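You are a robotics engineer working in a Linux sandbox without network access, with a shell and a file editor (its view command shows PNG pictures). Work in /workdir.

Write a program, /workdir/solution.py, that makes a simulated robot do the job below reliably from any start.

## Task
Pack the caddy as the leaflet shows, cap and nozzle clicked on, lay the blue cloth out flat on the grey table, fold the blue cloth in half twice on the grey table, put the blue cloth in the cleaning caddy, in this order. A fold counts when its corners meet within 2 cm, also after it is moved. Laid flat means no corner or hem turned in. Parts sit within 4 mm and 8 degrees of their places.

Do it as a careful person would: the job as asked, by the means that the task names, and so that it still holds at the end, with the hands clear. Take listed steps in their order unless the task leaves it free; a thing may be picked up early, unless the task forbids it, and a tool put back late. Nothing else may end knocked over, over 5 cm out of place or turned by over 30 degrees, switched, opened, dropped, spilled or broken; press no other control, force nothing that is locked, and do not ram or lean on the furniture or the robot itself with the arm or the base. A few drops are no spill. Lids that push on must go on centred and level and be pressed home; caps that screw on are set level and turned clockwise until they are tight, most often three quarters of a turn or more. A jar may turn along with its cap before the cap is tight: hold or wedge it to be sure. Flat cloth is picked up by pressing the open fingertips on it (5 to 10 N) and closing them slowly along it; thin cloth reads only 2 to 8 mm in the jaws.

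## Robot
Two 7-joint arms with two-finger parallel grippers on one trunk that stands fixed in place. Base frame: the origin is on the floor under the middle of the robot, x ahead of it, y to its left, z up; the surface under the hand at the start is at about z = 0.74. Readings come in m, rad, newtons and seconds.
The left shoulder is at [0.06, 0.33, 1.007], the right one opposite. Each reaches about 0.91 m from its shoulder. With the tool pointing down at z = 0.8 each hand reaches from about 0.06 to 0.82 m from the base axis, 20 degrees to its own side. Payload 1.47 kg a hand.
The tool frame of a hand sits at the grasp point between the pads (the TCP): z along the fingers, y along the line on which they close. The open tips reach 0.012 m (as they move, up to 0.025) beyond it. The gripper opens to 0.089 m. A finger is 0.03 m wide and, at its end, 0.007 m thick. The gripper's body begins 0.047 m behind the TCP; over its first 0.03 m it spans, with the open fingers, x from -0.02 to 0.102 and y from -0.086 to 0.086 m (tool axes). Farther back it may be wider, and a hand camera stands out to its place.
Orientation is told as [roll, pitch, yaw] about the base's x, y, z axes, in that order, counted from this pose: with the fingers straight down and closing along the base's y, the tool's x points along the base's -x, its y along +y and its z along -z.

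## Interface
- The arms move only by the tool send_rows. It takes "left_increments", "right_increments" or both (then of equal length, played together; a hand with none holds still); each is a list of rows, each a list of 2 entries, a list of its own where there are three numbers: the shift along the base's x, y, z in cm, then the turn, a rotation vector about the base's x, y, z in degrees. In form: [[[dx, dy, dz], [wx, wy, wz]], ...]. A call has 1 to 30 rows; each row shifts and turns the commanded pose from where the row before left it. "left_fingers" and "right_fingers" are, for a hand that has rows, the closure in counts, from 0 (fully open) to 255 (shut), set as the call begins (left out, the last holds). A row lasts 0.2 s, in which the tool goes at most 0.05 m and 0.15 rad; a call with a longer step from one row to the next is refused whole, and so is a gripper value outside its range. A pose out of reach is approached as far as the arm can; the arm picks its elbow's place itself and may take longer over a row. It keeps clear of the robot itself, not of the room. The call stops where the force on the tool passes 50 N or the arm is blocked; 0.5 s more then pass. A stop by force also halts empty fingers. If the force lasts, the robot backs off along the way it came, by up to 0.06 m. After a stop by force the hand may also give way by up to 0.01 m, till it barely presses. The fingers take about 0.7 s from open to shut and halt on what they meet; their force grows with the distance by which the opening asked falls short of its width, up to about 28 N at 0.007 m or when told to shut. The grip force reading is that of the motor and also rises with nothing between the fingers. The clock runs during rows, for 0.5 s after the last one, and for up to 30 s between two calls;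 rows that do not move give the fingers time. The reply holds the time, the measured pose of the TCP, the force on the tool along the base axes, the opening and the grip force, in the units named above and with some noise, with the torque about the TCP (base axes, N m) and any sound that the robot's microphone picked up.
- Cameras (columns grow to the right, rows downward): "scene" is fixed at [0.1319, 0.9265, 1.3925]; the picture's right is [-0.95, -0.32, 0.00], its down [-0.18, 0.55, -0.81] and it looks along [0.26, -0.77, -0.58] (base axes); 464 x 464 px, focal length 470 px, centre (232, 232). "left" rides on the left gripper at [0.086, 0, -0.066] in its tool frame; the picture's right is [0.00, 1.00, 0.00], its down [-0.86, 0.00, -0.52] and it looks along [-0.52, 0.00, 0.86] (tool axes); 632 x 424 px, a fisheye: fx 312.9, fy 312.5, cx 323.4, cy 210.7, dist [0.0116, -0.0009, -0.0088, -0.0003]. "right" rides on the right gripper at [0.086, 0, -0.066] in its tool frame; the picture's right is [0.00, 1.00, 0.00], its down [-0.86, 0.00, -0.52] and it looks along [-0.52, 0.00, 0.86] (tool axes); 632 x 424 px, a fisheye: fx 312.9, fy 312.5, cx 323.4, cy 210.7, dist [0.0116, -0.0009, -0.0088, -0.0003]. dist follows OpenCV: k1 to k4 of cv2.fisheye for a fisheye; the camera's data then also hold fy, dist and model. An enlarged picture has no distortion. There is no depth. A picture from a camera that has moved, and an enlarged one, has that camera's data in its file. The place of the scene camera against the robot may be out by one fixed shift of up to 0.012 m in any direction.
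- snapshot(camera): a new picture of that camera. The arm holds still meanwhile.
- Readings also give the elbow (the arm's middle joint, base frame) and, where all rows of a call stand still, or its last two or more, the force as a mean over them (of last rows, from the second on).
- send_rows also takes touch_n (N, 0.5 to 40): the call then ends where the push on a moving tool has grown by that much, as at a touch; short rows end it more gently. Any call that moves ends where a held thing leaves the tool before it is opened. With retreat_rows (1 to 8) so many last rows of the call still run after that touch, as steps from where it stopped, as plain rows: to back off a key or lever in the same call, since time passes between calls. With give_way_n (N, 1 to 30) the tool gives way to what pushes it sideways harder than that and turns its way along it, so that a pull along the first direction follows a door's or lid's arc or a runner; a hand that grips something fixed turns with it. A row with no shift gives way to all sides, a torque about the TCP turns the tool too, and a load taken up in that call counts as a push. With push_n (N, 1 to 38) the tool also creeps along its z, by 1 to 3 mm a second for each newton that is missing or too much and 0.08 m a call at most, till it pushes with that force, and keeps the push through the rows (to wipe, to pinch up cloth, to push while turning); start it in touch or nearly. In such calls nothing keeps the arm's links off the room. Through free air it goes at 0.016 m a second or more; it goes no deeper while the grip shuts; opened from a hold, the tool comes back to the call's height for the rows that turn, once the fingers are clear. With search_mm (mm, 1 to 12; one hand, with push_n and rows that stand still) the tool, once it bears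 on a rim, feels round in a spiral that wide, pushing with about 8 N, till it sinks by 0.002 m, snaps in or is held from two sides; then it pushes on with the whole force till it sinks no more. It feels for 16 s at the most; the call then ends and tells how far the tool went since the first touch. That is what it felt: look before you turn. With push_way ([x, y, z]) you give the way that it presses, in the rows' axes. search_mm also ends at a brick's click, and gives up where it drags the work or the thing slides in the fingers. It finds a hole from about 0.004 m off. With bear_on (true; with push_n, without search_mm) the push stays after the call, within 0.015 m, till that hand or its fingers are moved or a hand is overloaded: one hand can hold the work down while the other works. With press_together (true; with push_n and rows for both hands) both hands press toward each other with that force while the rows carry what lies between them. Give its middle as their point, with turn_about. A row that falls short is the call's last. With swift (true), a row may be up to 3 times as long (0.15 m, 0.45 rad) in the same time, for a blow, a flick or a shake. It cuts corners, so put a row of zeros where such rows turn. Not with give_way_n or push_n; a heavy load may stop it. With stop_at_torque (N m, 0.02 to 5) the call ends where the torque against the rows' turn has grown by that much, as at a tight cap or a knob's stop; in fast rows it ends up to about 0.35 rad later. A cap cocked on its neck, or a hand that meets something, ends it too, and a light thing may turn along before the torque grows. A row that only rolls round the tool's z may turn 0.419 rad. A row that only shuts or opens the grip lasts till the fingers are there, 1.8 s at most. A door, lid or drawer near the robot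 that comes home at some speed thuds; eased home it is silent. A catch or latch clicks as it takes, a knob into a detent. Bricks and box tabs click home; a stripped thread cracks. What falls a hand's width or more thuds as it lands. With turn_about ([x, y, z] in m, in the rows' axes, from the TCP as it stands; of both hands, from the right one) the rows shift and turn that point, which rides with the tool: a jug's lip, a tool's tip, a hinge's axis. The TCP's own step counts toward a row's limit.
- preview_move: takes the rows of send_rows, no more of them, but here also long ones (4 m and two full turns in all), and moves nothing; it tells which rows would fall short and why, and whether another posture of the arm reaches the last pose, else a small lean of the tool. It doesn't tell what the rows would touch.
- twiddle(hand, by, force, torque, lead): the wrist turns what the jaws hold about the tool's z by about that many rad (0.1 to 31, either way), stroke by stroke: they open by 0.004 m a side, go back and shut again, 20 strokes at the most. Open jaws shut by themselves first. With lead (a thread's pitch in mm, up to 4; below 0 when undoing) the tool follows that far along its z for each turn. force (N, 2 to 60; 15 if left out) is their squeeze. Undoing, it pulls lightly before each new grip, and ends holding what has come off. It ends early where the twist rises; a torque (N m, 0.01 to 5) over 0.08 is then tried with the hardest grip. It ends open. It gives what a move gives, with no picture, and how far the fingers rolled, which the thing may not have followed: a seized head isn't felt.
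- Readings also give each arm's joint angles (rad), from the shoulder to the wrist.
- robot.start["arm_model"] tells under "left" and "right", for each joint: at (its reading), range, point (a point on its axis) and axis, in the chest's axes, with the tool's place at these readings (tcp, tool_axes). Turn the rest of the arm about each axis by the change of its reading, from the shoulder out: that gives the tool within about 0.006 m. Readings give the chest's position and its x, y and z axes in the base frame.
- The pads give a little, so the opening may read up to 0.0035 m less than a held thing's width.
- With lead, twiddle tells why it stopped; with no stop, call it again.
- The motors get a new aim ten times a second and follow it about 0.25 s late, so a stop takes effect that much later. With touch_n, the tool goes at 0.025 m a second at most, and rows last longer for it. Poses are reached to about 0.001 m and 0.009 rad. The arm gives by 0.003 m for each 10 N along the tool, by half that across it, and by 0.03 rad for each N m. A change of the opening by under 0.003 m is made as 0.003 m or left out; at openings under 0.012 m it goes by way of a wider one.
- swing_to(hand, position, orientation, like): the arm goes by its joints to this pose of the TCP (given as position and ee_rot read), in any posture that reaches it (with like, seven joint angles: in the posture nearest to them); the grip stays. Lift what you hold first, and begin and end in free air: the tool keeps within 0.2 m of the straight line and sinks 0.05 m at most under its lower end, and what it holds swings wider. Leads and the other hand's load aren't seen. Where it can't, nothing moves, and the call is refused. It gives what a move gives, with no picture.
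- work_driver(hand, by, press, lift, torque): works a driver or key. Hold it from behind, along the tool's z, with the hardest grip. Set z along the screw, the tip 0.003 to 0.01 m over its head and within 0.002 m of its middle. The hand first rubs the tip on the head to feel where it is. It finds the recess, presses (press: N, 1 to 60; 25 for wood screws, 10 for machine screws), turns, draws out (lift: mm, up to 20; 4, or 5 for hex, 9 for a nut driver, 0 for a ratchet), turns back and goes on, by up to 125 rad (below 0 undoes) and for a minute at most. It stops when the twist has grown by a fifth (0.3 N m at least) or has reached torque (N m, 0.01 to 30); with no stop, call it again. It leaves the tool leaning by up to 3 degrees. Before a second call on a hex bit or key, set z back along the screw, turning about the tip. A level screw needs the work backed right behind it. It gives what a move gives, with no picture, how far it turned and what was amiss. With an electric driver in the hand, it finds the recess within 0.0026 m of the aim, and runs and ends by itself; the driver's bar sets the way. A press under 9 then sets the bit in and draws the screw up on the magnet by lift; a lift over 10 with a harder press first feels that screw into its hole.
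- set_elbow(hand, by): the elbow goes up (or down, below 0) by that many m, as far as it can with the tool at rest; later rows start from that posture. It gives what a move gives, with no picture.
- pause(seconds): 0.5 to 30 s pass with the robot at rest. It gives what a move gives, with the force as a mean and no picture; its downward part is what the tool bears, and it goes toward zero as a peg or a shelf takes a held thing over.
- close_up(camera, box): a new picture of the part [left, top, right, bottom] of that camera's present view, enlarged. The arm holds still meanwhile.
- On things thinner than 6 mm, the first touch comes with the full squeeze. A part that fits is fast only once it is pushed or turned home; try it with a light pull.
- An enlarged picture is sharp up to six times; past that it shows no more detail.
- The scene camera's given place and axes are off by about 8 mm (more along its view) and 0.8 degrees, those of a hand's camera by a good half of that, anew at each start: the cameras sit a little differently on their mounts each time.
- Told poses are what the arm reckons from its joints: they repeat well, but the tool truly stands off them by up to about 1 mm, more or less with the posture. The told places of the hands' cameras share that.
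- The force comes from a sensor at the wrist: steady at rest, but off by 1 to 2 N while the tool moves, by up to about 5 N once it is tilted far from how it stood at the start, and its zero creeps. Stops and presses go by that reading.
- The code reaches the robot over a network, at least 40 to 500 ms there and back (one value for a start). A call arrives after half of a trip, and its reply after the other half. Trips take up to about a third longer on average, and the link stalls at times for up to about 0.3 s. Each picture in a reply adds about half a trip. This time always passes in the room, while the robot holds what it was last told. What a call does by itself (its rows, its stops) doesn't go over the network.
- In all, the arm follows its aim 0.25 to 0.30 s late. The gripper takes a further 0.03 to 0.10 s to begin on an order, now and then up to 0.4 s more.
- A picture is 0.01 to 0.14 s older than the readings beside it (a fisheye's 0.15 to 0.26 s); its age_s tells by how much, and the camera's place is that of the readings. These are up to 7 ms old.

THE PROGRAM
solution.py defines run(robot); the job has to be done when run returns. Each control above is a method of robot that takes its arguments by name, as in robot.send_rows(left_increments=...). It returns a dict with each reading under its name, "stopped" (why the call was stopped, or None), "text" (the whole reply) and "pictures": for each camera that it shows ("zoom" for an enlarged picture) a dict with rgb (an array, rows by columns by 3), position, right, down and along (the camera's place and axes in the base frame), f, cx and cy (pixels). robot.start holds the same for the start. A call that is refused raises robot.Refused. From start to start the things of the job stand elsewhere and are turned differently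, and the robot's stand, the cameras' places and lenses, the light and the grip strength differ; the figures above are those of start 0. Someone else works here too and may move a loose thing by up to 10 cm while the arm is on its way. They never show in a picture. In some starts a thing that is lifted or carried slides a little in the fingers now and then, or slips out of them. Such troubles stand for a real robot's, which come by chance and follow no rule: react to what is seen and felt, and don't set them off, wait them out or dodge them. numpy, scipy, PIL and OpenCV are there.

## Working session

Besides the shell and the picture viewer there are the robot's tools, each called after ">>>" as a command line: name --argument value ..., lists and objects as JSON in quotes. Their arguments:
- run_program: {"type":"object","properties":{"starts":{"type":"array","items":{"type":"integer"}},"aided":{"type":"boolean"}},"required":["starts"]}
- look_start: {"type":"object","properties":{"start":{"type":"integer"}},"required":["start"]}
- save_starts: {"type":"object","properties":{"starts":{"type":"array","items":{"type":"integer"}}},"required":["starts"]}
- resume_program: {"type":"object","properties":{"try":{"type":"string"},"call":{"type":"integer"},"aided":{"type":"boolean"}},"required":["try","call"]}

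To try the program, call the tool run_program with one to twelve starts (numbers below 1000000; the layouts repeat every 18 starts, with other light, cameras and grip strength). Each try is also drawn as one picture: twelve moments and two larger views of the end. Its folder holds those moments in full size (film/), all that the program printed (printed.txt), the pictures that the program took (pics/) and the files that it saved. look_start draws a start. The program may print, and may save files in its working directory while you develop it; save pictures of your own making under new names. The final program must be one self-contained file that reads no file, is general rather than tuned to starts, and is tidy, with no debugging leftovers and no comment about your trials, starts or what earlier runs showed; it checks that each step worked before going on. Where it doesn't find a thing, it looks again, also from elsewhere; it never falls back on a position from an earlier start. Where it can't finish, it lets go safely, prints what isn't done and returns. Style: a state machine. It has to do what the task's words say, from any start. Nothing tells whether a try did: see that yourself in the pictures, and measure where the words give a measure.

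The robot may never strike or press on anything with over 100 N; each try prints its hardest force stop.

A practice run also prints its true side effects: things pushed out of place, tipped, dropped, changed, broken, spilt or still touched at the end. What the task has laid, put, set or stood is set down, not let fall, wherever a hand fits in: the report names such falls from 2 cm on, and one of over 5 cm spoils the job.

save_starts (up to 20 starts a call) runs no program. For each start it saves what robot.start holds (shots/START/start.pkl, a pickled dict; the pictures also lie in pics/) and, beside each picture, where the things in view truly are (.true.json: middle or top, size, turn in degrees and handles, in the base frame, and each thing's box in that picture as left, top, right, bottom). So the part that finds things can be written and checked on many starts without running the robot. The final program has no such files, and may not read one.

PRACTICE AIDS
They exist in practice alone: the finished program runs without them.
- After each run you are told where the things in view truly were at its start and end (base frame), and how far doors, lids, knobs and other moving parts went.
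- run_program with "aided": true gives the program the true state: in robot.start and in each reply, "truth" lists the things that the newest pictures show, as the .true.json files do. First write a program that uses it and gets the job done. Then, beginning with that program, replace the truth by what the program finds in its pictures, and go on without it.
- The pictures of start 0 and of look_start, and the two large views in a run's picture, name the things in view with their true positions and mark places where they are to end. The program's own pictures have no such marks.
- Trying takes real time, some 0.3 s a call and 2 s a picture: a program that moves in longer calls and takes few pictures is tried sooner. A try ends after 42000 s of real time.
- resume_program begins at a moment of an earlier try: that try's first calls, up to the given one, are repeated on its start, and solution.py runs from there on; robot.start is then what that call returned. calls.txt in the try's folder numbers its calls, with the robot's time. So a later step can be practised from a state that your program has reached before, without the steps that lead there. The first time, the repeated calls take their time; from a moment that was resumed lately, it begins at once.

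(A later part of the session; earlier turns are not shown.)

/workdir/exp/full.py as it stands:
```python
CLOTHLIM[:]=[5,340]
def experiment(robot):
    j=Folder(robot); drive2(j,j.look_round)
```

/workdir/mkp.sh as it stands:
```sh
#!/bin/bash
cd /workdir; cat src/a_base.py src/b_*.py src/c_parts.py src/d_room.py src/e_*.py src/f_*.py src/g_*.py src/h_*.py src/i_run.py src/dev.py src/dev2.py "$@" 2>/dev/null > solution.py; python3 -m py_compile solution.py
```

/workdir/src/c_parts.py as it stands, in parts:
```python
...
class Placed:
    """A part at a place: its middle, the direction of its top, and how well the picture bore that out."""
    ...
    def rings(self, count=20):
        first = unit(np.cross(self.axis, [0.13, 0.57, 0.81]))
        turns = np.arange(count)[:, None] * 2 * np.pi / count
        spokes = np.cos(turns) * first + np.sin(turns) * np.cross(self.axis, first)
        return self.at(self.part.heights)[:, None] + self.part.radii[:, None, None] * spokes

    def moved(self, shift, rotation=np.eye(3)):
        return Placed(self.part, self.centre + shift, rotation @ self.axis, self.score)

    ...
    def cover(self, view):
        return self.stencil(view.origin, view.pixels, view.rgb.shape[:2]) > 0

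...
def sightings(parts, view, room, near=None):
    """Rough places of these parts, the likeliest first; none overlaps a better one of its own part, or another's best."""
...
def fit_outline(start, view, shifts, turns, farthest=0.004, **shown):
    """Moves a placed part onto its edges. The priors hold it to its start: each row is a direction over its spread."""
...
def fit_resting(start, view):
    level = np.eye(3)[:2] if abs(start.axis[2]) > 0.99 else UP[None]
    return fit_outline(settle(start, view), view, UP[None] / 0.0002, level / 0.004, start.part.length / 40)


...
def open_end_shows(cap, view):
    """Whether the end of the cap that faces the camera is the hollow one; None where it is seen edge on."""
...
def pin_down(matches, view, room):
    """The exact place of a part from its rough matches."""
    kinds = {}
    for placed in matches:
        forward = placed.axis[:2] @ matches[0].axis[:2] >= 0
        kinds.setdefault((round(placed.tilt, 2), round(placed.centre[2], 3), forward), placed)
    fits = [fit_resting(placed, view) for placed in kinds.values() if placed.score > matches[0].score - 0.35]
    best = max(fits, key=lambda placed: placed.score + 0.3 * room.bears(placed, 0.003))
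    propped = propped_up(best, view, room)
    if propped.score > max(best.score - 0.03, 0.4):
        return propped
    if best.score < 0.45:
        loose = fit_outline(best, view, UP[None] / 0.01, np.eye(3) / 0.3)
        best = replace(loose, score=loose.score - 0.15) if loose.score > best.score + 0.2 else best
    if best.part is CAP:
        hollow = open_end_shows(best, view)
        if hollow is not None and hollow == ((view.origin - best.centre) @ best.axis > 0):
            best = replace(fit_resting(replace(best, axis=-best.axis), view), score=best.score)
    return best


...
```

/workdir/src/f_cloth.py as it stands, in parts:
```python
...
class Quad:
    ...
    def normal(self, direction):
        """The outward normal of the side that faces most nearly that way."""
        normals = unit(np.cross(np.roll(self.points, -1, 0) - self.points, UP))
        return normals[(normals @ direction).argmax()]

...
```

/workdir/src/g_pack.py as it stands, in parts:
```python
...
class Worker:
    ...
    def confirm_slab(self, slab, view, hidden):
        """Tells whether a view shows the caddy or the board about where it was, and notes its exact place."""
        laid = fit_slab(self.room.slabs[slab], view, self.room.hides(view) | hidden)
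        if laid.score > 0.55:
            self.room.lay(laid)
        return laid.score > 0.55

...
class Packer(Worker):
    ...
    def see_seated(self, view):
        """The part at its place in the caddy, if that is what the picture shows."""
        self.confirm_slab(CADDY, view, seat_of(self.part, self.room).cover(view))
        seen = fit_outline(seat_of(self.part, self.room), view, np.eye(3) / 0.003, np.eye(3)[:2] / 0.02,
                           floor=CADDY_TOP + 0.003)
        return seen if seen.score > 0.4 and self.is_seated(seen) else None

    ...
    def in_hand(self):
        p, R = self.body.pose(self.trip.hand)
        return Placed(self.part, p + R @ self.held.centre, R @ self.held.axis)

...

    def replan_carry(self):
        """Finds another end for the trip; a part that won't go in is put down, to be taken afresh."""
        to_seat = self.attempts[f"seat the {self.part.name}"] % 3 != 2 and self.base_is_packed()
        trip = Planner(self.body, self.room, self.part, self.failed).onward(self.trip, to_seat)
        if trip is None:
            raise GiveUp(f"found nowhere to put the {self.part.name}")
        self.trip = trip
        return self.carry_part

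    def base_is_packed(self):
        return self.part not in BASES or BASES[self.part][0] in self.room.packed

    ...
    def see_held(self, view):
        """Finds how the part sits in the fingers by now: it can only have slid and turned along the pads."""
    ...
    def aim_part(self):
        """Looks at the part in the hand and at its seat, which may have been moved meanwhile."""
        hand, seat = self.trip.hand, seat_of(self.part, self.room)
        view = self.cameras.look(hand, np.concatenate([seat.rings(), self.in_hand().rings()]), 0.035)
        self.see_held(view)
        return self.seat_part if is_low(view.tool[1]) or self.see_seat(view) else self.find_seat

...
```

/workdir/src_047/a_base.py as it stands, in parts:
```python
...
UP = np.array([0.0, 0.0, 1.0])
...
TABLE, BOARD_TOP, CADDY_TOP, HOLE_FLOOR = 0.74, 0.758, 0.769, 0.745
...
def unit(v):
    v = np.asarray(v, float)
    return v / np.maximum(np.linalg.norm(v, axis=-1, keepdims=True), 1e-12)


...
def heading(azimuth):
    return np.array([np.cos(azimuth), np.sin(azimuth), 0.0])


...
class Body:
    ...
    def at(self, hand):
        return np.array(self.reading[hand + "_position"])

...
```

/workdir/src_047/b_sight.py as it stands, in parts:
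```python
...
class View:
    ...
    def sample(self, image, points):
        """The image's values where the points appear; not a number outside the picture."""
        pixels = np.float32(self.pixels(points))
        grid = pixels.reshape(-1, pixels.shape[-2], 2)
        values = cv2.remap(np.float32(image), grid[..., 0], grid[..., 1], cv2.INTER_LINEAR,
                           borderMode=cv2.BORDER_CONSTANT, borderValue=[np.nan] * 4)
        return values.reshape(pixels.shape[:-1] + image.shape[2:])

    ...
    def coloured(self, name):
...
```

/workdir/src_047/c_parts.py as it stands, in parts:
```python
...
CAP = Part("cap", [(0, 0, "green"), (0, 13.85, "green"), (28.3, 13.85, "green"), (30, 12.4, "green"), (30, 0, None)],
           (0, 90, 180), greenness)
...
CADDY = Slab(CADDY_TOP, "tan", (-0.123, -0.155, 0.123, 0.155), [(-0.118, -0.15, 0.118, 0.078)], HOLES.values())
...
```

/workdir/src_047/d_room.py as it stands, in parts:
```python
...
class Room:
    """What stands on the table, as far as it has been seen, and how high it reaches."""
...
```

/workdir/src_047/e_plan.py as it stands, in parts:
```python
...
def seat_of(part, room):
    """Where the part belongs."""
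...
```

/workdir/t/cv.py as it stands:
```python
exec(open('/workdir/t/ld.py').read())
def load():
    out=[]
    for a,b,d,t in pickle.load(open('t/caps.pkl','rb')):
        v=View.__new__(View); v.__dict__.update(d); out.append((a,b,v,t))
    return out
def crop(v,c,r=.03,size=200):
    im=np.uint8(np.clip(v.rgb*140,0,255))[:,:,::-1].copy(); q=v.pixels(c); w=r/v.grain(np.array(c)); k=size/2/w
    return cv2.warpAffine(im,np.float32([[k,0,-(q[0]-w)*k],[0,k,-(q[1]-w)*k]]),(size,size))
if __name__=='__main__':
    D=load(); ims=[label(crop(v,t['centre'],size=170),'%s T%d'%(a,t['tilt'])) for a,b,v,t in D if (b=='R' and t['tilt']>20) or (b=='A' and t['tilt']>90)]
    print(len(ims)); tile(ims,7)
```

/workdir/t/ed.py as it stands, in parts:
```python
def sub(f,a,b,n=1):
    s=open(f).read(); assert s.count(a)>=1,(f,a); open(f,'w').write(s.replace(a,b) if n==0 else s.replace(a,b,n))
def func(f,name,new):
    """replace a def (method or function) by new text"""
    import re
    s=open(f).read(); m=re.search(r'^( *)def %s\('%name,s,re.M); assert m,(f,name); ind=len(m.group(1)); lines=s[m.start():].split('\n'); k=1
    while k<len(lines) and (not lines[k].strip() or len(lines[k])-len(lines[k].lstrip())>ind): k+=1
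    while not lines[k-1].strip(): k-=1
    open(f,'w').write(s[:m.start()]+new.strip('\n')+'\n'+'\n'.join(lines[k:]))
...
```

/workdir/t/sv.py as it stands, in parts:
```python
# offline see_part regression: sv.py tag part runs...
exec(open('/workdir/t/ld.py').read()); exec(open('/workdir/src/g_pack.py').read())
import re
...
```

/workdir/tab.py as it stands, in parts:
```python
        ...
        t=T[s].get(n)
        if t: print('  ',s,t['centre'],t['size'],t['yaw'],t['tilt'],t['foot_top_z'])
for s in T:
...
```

View /workdir/v/a.png

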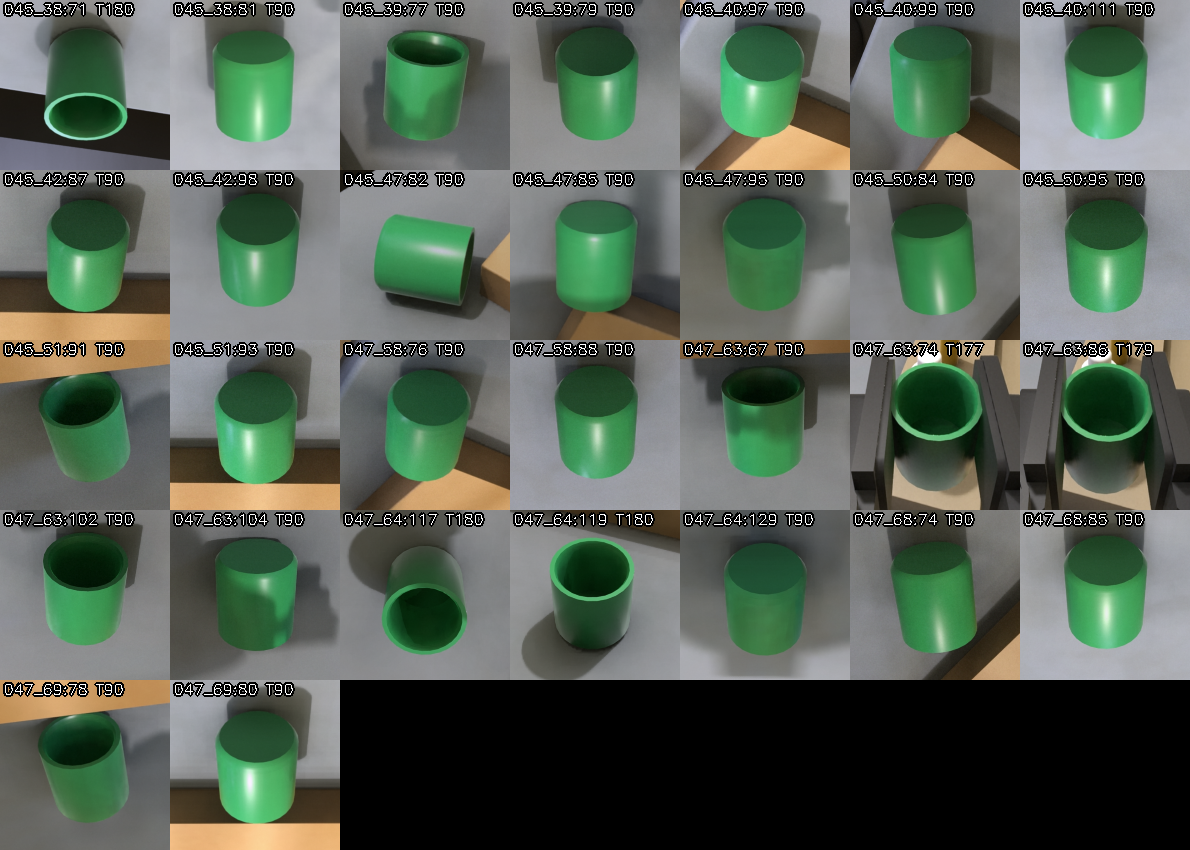

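```bash
cd /workdir && cat > t/cw.py <<'EOF'
exec(open('t/cv.py').read().replace("__name__=='__main__'","0"))
D=load(); rng=np.random.default_rng(0)
HOL={'045_38:71','045_39:77','045_47:82','045_51:91','047_63:67','047_63:74','047_63:86','047_63:102','047_64:117','047_64:119','047_69:78'}
rows=[]
for a,b,v,t in D:
    tilt=np.radians(t['tilt']); best=None
    for az in (np.arange(72)*np.pi/36 if .5<tilt<2.6 else [0]):
        ax=np.cos(tilt)*UP+np.sin(tilt)*heading(az) if .5<tilt<2.6 else UP
        p=Placed(CAP,np.array(t['centre']),ax); c=p.cover(v); g=v.coloured('green'); s=(c&g).sum()/(c|g).sum()
        if best is None or s>best[0]: best=(s,p)
    p=best[1]; facing=unit(v.origin-p.centre)@p.axis
    F=[]
    for k in range(12):
        q=p.moved(rng.normal(0,.0015,3)*(k>0)); end=q.at(CAP.length*(facing>0)); spokes=unit(q.rings(48)[1]-q.at(0))
        inner=v.sample(v.rgb,end+np.linspace(.001,.008,6)[:,None,None]*spokes).reshape(-1,3)
        wall=v.rgb[q.cover(v)&v.coloured('green')]
        pale=inner[:,0]/inner[:,1]; wp=wall[:,0]/wall[:,1]
        F.append((np.nanpercentile(pale,30),np.nanpercentile(pale,30)/np.percentile(wp,70),np.nanpercentile(inner[:,1],30),np.nanpercentile(inner[:,1],70)/np.nanpercentile(inner[:,1],20),open_end_shows(q,v) or 0))
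    F=np.array(F,float); rows.append((a in HOL,a,b,t['tilt'],abs(facing),F))
for h,a,b,T,f,F in sorted(rows,key=lambda r:(r[0],r[-1][0,0])):
    print(int(h),a,b,T,'f%.2f'%f,F[0].round(2),'min',F.min(0).round(2)[:4],'max',F.max(0).round(2)[:4],'old %.2f'%F[:,4].mean())
EOF
python t/cw.py | sed 's/  */ /g'
```

```text
0 047_59:107 R 0 f0.88 [0.37 0.89 1.11 1.02 0. ] min [0.37 0.88 1.09 1.01] max [0.37 0.91 1.12 1.03] old 0.00
0 047_69:89 A 0 f0.89 [0.4 0.97 1.46 1.01 0. ] min [0.4 0.97 1.44 1.01] max [0.4 0.97 1.46 1.02] old 0.00
0 045_42:105 A 1 f0.89 [0.4 0.95 1.08 1.03 0. ] min [0.4 0.95 1.07 1.03] max [0.4 0.96 1.09 1.04] old 0.00
0 047_64:129 R 90 f0.73 [0.4 0.81 0.52 1.07 0. ] min [0.4 0.8 0.48 1.05] max [0.41 0.84 0.54 1.1 ] old 0.00
0 045_39:65 R 0 f0.94 [0.4 0.97 1.46 1.01 0. ] min [0.4 0.97 1.45 1.01] max [0.4 0.98 1.46 1.01] old 0.00
0 045_47:95 R 90 f0.72 [0.4 0.83 0.58 1.02 0. ] min [0.4 0.82 0.56 1.02] max [0.41 0.85 0.59 1.05] old 0.00
0 047_59:105 R 0 f0.97 [0.4 0.97 1.24 1.01 0. ] min [0.4 0.95 1.23 1.01] max [0.41 0.98 1.24 1.01] old 0.00
0 045_51:102 A 1 f0.90 [0.4 0.96 1.32 1.02 0. ] min [0.4 0.96 1.31 1.01] max [0.41 0.97 1.34 1.02] old 0.00
0 047_57:66 R 0 f0.95 [0.41 0.96 1.2 1.02 0. ] min [0.4 0.96 1.18 1.01] max [0.41 0.98 1.21 1.05] old 0.00
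0 047_58:76 R 90 f0.77 [0.41 0.87 0.53 1.05 0. ] min [0.4 0.87 0.5 1.04] max [0.41 0.9 0.53 1.1 ] old 0.00
0 047_64:138 A 0 f0.89 [0.41 0.94 1.5 1.01 0. ] min [0.41 0.94 1.49 1.01] max [0.41 0.95 1.51 1.02] old 0.00
0 045_38:88 A 0 f0.74 [0.42 0.96 1.36 1.01 0. ] min [0.42 0.94 1.35 1.01] max [0.42 0.96 1.36 1.02] old 0.00
0 047_63:111 A 0 f0.79 [0.44 0.98 1.34 1.01 0. ] min [0.43 0.97 1.34 1.01] max [0.44 0.98 1.34 1.01] old 0.00
0 045_36:65 R 0 f0.86 [0.44 0.9 0.9 1.15 0. ] min [0.44 0.89 0.89 1.06] max [0.46 0.94 0.95 1.27] old 0.00
0 045_47:102 A 0 f0.89 [0.45 0.92 1.43 1.01 0. ] min [0.44 0.92 1.42 1.01] max [0.45 0.93 1.44 1.02] old 0.00
0 045_40:97 R 90 f0.76 [0.45 0.97 0.68 1.04 0. ] min [0.45 0.96 0.63 1.04] max [0.46 0.97 0.69 1.1 ] old 0.08
0 045_36:63 R 0 f0.87 [0.46 0.92 0.97 1.14 0. ] min [0.45 0.92 0.89 1.13] max [0.47 0.94 1.02 1.16] old 0.00
0 045_51:93 R 90 f0.74 [0.46 0.96 0.52 1.09 0. ] min [0.46 0.96 0.5 1.06] max [0.46 0.97 0.55 1.11] old 0.00
0 047_58:95 A 0 f0.87 [0.46 0.94 1.28 1.02 0. ] min [0.46 0.93 1.26 1.02] max [0.47 0.94 1.28 1.04] old 0.00
0 045_50:95 R 90 f0.72 [0.47 0.96 0.49 1.1 0. ] min [0.46 0.95 0.44 1.08] max [0.47 0.97 0.51 1.12] old 0.08
0 047_58:88 R 90 f0.73 [0.47 0.97 0.49 1.07 0. ] min [0.46 0.96 0.46 1.06] max [0.47 0.97 0.5 1.07] old 0.00
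0 045_40:99 R 90 f0.50 [0.47 0.96 0.59 1.06 0. ] min [0.45 0.92 0.56 1.06] max [0.47 0.97 0.62 1.08] old 0.00
0 045_40:118 A 5 f0.87 [0.47 0.9 1.34 1.04 0. ] min [0.46 0.89 1.31 1.03] max [0.48 0.92 1.35 1.04] old 0.00
0 045_40:111 R 90 f0.72 [0.47 0.97 0.56 1.08 0. ] min [0.46 0.96 0.54 1.04] max [0.47 0.98 0.6 1.08] old 0.00
0 047_68:74 R 90 f0.50 [0.47 0.97 0.46 1.06 0. ] min [0.46 0.97 0.4 1.04] max [0.5 1.04 0.49 1.11] old 0.00
0 047_68:85 R 90 f0.71 [0.48 0.98 0.56 1.08 0. ] min [0.47 0.97 0.51 1.04] max [0.48 0.98 0.58 1.11] old 0.00
0 045_48:81 R 0 f1.00 [0.48 0.98 1.36 1.01 0. ] min [0.47 0.97 1.35 1.01] max [0.48 0.99 1.36 1.01] old 0.00
0 045_38:81 R 90 f0.52 [0.48 0.98 0.63 1.07 0. ] min [0.48 0.98 0.6 1.03] max [0.49 1. 0.68 1.07] old 0.00
0 045_47:85 R 90 f0.52 [0.48 1.04 0.72 1.02 0. ] min [0.46 1.01 0.7 1.02] max [0.5 1.09 0.74 1.05] old 0.00
0 047_63:104 R 90 f0.54 [0.49 0.99 0.54 1.02 0. ] min [0.47 0.97 0.53 1.02] max [0.5 1.02 0.55 1.03] old 0.00
0 045_42:98 R 90 f0.73 [0.49 0.99 0.45 1.05 0. ] min [0.48 0.98 0.45 1.03] max [0.49 0.99 0.47 1.05] old 0.00
0 047_69:80 R 90 f0.73 [0.49 0.99 0.52 1.09 0. ] min [0.48 0.98 0.48 1.04] max [0.49 0.99 0.56 1.11] old 0.08
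0 045_42:87 R 90 f0.72 [0.49 0.97 0.44 1.07 0. ] min [0.49 0.97 0.43 1.06] max [0.49 0.98 0.46 1.08] old 0.00
0 045_39:79 R 90 f0.70 [0.49 0.96 0.44 1.05 0. ] min [0.48 0.95 0.43 1.04] max [0.51 0.99 0.45 1.06] old 0.00
0 047_54:67 R 0 f0.87 [0.49 0.95 0.91 1.18 0. ] min [0.49 0.94 0.78 1.15] max [0.5 0.96 0.99 1.24] old 0.00
0 047_61:66 R 0 f0.99 [0.5 0.96 1.15 1.01 0. ] min [0.49 0.95 1.15 1.01] max [0.51 0.98 1.16 1.01] old 0.00
0 045_53:68 R 0 f1.00 [0.5 0.97 1.14 1.01 0. ] min [0.49 0.96 1.14 1.01] max [0.5 0.98 1.15 1.02] old 0.00
0 045_50:84 R 90 f0.52 [0.5 1. 0.44 1.09 0. ] min [0.49 0.99 0.41 1.03] max [0.51 1.02 0.47 1.1 ] old 0.00
0 047_67:81 R 0 f1.00 [0.5 0.98 0.95 1.01 0. ] min [0.5 0.98 0.95 1.01] max [0.5 0.99 0.95 1.01] old 0.00
0 045_39:86 A 1 f0.86 [0.52 0.96 1.23 1.02 0. ] min [0.51 0.95 1.22 1.01] max [0.52 0.97 1.23 1.02] old 0.00
0 045_53:74 A 0 f0.98 [0.53 0.92 1. 1.09 0. ] min [0.49 0.86 0.65 1.06] max [0.54 0.95 1.02 1.63] old 0.50
0 047_57:70 R 0 f0.88 [0.53 0.94 1.1 1.02 0. ] min [0.51 0.92 1.09 1.02] max [0.55 0.98 1.11 1.02] old 0.00
0 045_52:82 A 0 f0.99 [0.53 0.96 1.33 1.09 0. ] min [0.51 0.93 1.29 1.07] max [0.54 0.97 1.36 1.1 ] old 0.00
0 047_68:92 A 0 f0.86 [0.53 0.92 1.41 1.02 0. ] min [0.52 0.9 1.39 1.02] max [0.55 0.95 1.42 1.04] old 0.00
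0 045_48:86 A 0 f0.98 [0.54 0.92 1.16 1.09 0. ] min [0.53 0.9 1.13 1.08] max [0.56 0.94 1.21 1.11] old 0.00
0 045_39:69 R 0 f0.87 [0.55 0.95 1.31 1.02 0. ] min [0.53 0.93 1.29 1.02] max [0.56 0.98 1.32 1.02] old 0.00
0 045_50:102 A 0 f0.88 [0.55 0.93 1.38 1.02 0. ] min [0.53 0.91 1.38 1.02] max [0.57 0.97 1.39 1.03] old 0.00
0 045_36:70 A 1 f0.69 [0.57 0.96 0.61 1.09 0. ] min [0.56 0.94 0.58 1.08] max [0.58 0.99 0.62 1.13] old 0.08
0 047_61:62 R 0 f0.96 [0.57 0.97 1.24 1.04 0. ] min [0.55 0.93 1.21 1.02] max [0.59 0.99 1.27 1.11] old 0.00
0 047_61:72 A 1 f0.99 [0.58 0.95 1.13 1.06 0. ] min [0.58 0.95 1.11 1.05] max [0.6 0.98 1.15 1.07] old 0.00
0 045_52:77 R 0 f1.00 [0.58 0.95 1.51 1.02 0. ] min [0.57 0.93 1.5 1.02] max [0.59 0.96 1.52 1.02] old 0.00
0 047_57:75 A 1 f0.73 [0.58 0.97 0.48 1.05 0. ] min [0.57 0.95 0.47 1.05] max [0.59 0.99 0.49 1.18] old 0.00
0 045_52:73 R 0 f1.00 [0.59 0.95 1.37 1.02 0. ] min [0.57 0.93 1.36 1.02] max [0.59 0.96 1.38 1.02] old 0.00
0 047_67:86 A 0 f0.98 [0.61 0.98 0.78 1.14 0. ] min [0.6 0.95 0.71 1.09] max [0.62 0.99 0.84 1.19] old 0.17
0 047_54:72 A 0 f0.72 [0.67 1.05 0.37 1.04 0. ] min [0.65 1.01 0.37 1.03] max [0.68 1.05 0.38 1.06] old 0.00
0 047_59:112 A 0 f0.74 [0.69 1.5 0.48 1.06 0. ] min [0.68 1.43 0.47 1.05] max [0.7 1.59 0.48 1.07] old 0.00
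1 047_63:102 R 90 f0.74 [0.11 0.26 0.18 1.13 1. ] min [0.1 0.24 0.17 1.13] max [0.12 0.3 0.19 1.25] old 1.00
1 047_63:86 A 179 f0.81 [0.11 0.26 0.29 1.13 1. ] min [0.1 0.25 0.27 1.13] max [0.13 0.29 0.31 1.24] old 1.00
1 047_63:74 A 177 f0.80 [0.12 0.25 0.3 1.12 1. ] min [0.12 0.23 0.29 1.12] max [0.14 0.28 0.32 1.23] old 1.00
1 047_64:119 R 180 f0.79 [0.13 0.26 0.28 1.19 1. ] min [0.11 0.21 0.23 1.19] max [0.19 0.38 0.34 1.35] old 0.92
1 047_64:117 R 180 f0.86 [0.15 0.29 0.28 1.13 1. ] min [0.14 0.25 0.25 1.12] max [0.2 0.41 0.32 1.19] old 1.00
1 047_63:67 R 90 f0.56 [0.17 0.35 0.12 1.5 1. ] min [0.12 0.25 0.1 1.42] max [0.32 0.66 0.16 1.69] old 0.83
1 045_51:91 R 90 f0.71 [0.18 0.37 0.27 1.66 1. ] min [0.12 0.25 0.16 1.47] max [0.31 0.65 0.44 1.81] old 0.58
1 047_69:78 R 90 f0.71 [0.2 0.38 0.32 1.4 1. ] min [0.17 0.33 0.22 1.39] max [0.25 0.5 0.41 1.57] old 0.50
1 045_38:71 R 180 f0.62 [0.27 0.5 0.35 1.26 1. ] min [0.24 0.46 0.34 1.23] max [0.34 0.66 0.42 1.44] old 0.83
1 045_39:77 R 90 f0.51 [0.39 0.85 0.38 1.5 1. ] min [0.22 0.49 0.27 1.41] max [0.43 0.95 0.46 1.83] old 0.75
1 045_47:82 R 90 f0.15 [0.66 1.42 0.29 1.1 0. ] min [0.46 1.02 0.27 1.09] max [0.98 2.05 1.17 1.65] old 0.00
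```

```bash
cd /workdir && cat > /tmp/e.py <<'EOF'
exec(open('t/ed.py').read())
func(C,'open_end_shows','''
def wrong_way_round(cap, view):
    """Whether the picture has the cap's hollow end, with its deeper and uneven green, where the closed one should be,
    or the reverse. Ends that are seen edge on tell nothing."""
    facing = unit(view.origin - cap.centre) @ cap.axis
    spokes = unit(cap.rings(48)[1] - cap.at(0))
    end = view.sample(view.rgb, cap.at(CAP.length * (facing > 0)) + np.linspace(0.001, 0.008, 6)[:, None, None] * spokes)
    whole = view.rgb[cap.cover(view) & view.coloured("green")]
    if abs(facing) < 0.25 or len(whole) < 50 or np.isnan(end).any():
        return False
    deeper = np.percentile(end[..., 0] / end[..., 1], 30) < 0.73 * np.percentile(whole[:, 0] / whole[:, 1], 70)
    uneven = np.percentile(end[..., 1], 70) > 1.35 * np.percentile(end[..., 1], 20)
    return (deeper or uneven) == (facing > 0)
''')
sub(C,'''    if best.part is CAP:
        hollow = open_end_shows(best, view)
        if hollow is not None and hollow == ((view.origin - best.centre) @ best.axis > 0):
            best = replace(fit_resting(replace(best, axis=-best.axis), view), score=best.score)
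''','''    if best.part is CAP and wrong_way_round(best, view):
        best = replace(fit_resting(replace(best, axis=-best.axis), view), score=best.score)
''')
sub(G,'''    def replan_carry(self):
        """Finds another end for the trip; a part that won't go in is put down, to be taken afresh."""
        to_seat = self.attempts[f"seat the {self.part.name}"] % 3 != 2 and self.base_is_packed()
''','''    def replan_carry(self, well_held=True):
        """Finds another end for the trip; a part that won't go in is put down, to be taken afresh."""
        to_seat = well_held and self.attempts[f"seat the {self.part.name}"] % 3 != 2 and self.base_is_packed()
''')
sub(G,'''        self.see_held(view)
        return self.seat_part''','''        if self.see_held(view).score < 0.3 and self.part is CAP and wrong_way_round(self.in_hand(), view):
            return self.replan_carry(well_held=False)
        return self.seat_part''')
sub(G,'''        self.confirm_slab(CADDY, view, seat_of(self.part, self.room).cover(view))
        seen = fit_outline(''','''        self.confirm_slab(CADDY, view, seat_of(self.part, self.room).cover(view))
        seen = fit_outline(''')
EOF
python /tmp/e.py; cat > t/cx.py <<'EOF'
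exec(open('t/cv.py').read().replace("__name__=='__main__'","0"))
exec(open('/workdir/src/g_pack.py').read())
D=load(); rng=np.random.default_rng(0)
HOL={'045_38:71','045_39:77','045_47:82','045_51:91','047_63:67','047_63:74','047_63:86','047_63:102','047_64:117','047_64:119','047_69:78'}
for a,b,v,t in D:
    if b=='A' : 
        if t['tilt']>90: print(a,[bool(wrong_way_round(Placed(CAP,np.array(t['centre'])+d,UP),v)) for d in ([0,0,0],[-.0004,.0033,.0036],[-.0004,.0069,.0024])])
        continue
    room=Room([np.array([.06,.33,1]),np.array([.06,-.33,1])]); c=np.array(t['centre'])
    room.supports=lambda *a:[TABLE if t['foot_top_z'][0]<.75 else BOARD_TOP]; room.bears=lambda *a:True
    m=sightings({CAP},v,room,c)
    if not m: print(a,'none'); continue
    p=pin_down(m[0],v,room); f=unit(v.origin-p.centre)@p.axis
    ok=(f<0)==(a in HOL)
    if not ok or a in HOL: print(a,t['tilt'],'ok' if ok else 'WRONG','f%.2f s%.2f'%(f,p.score),np.round(1000*(p.centre-c),1))
EOF
python t/cx.py; python t/dry.py
```

```text
045_38:71 180 ok f-0.62 s0.76 [ 0.8  0.1 -0. ]
045_39:77 90 ok f-0.51 s0.99 [-0.3 -0.3 -0.2]
045_47:82 90 ok f-0.16 s0.64 [ 1.1 -0.8 -0.2]
045_51:91 90 ok f-0.72 s0.90 [-0.2  1.6 -0.1]
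047_63:67 90 ok f-0.55 s0.71 [-0.9  1.7 -0.2]
047_63:74 [True, True, True]
047_63:86 [True, True, True]
047_63:102 90 ok f-0.73 s0.92 [ 0.6  1.9 -0.2]
047_64:117 180 ok f-0.86 s0.71 [-0.7  0.4  0. ]
047_64:119 180 ok f-0.79 s0.78 [ 1.1  0.1 -0. ]
047_69:78 90 ok f-0.72 s0.92 [ 0.3  1.7 -0.1]
undefined set()
self attrs set()
unused ['run', 'show', 'zoom', 'layout', 'run', 'drive', 'ClothOnly', 'rep'] ['START']
```

```bash
cd /workdir && ./mkp.sh exp/c1.py exp/full.py
```

```text
(no output)
```

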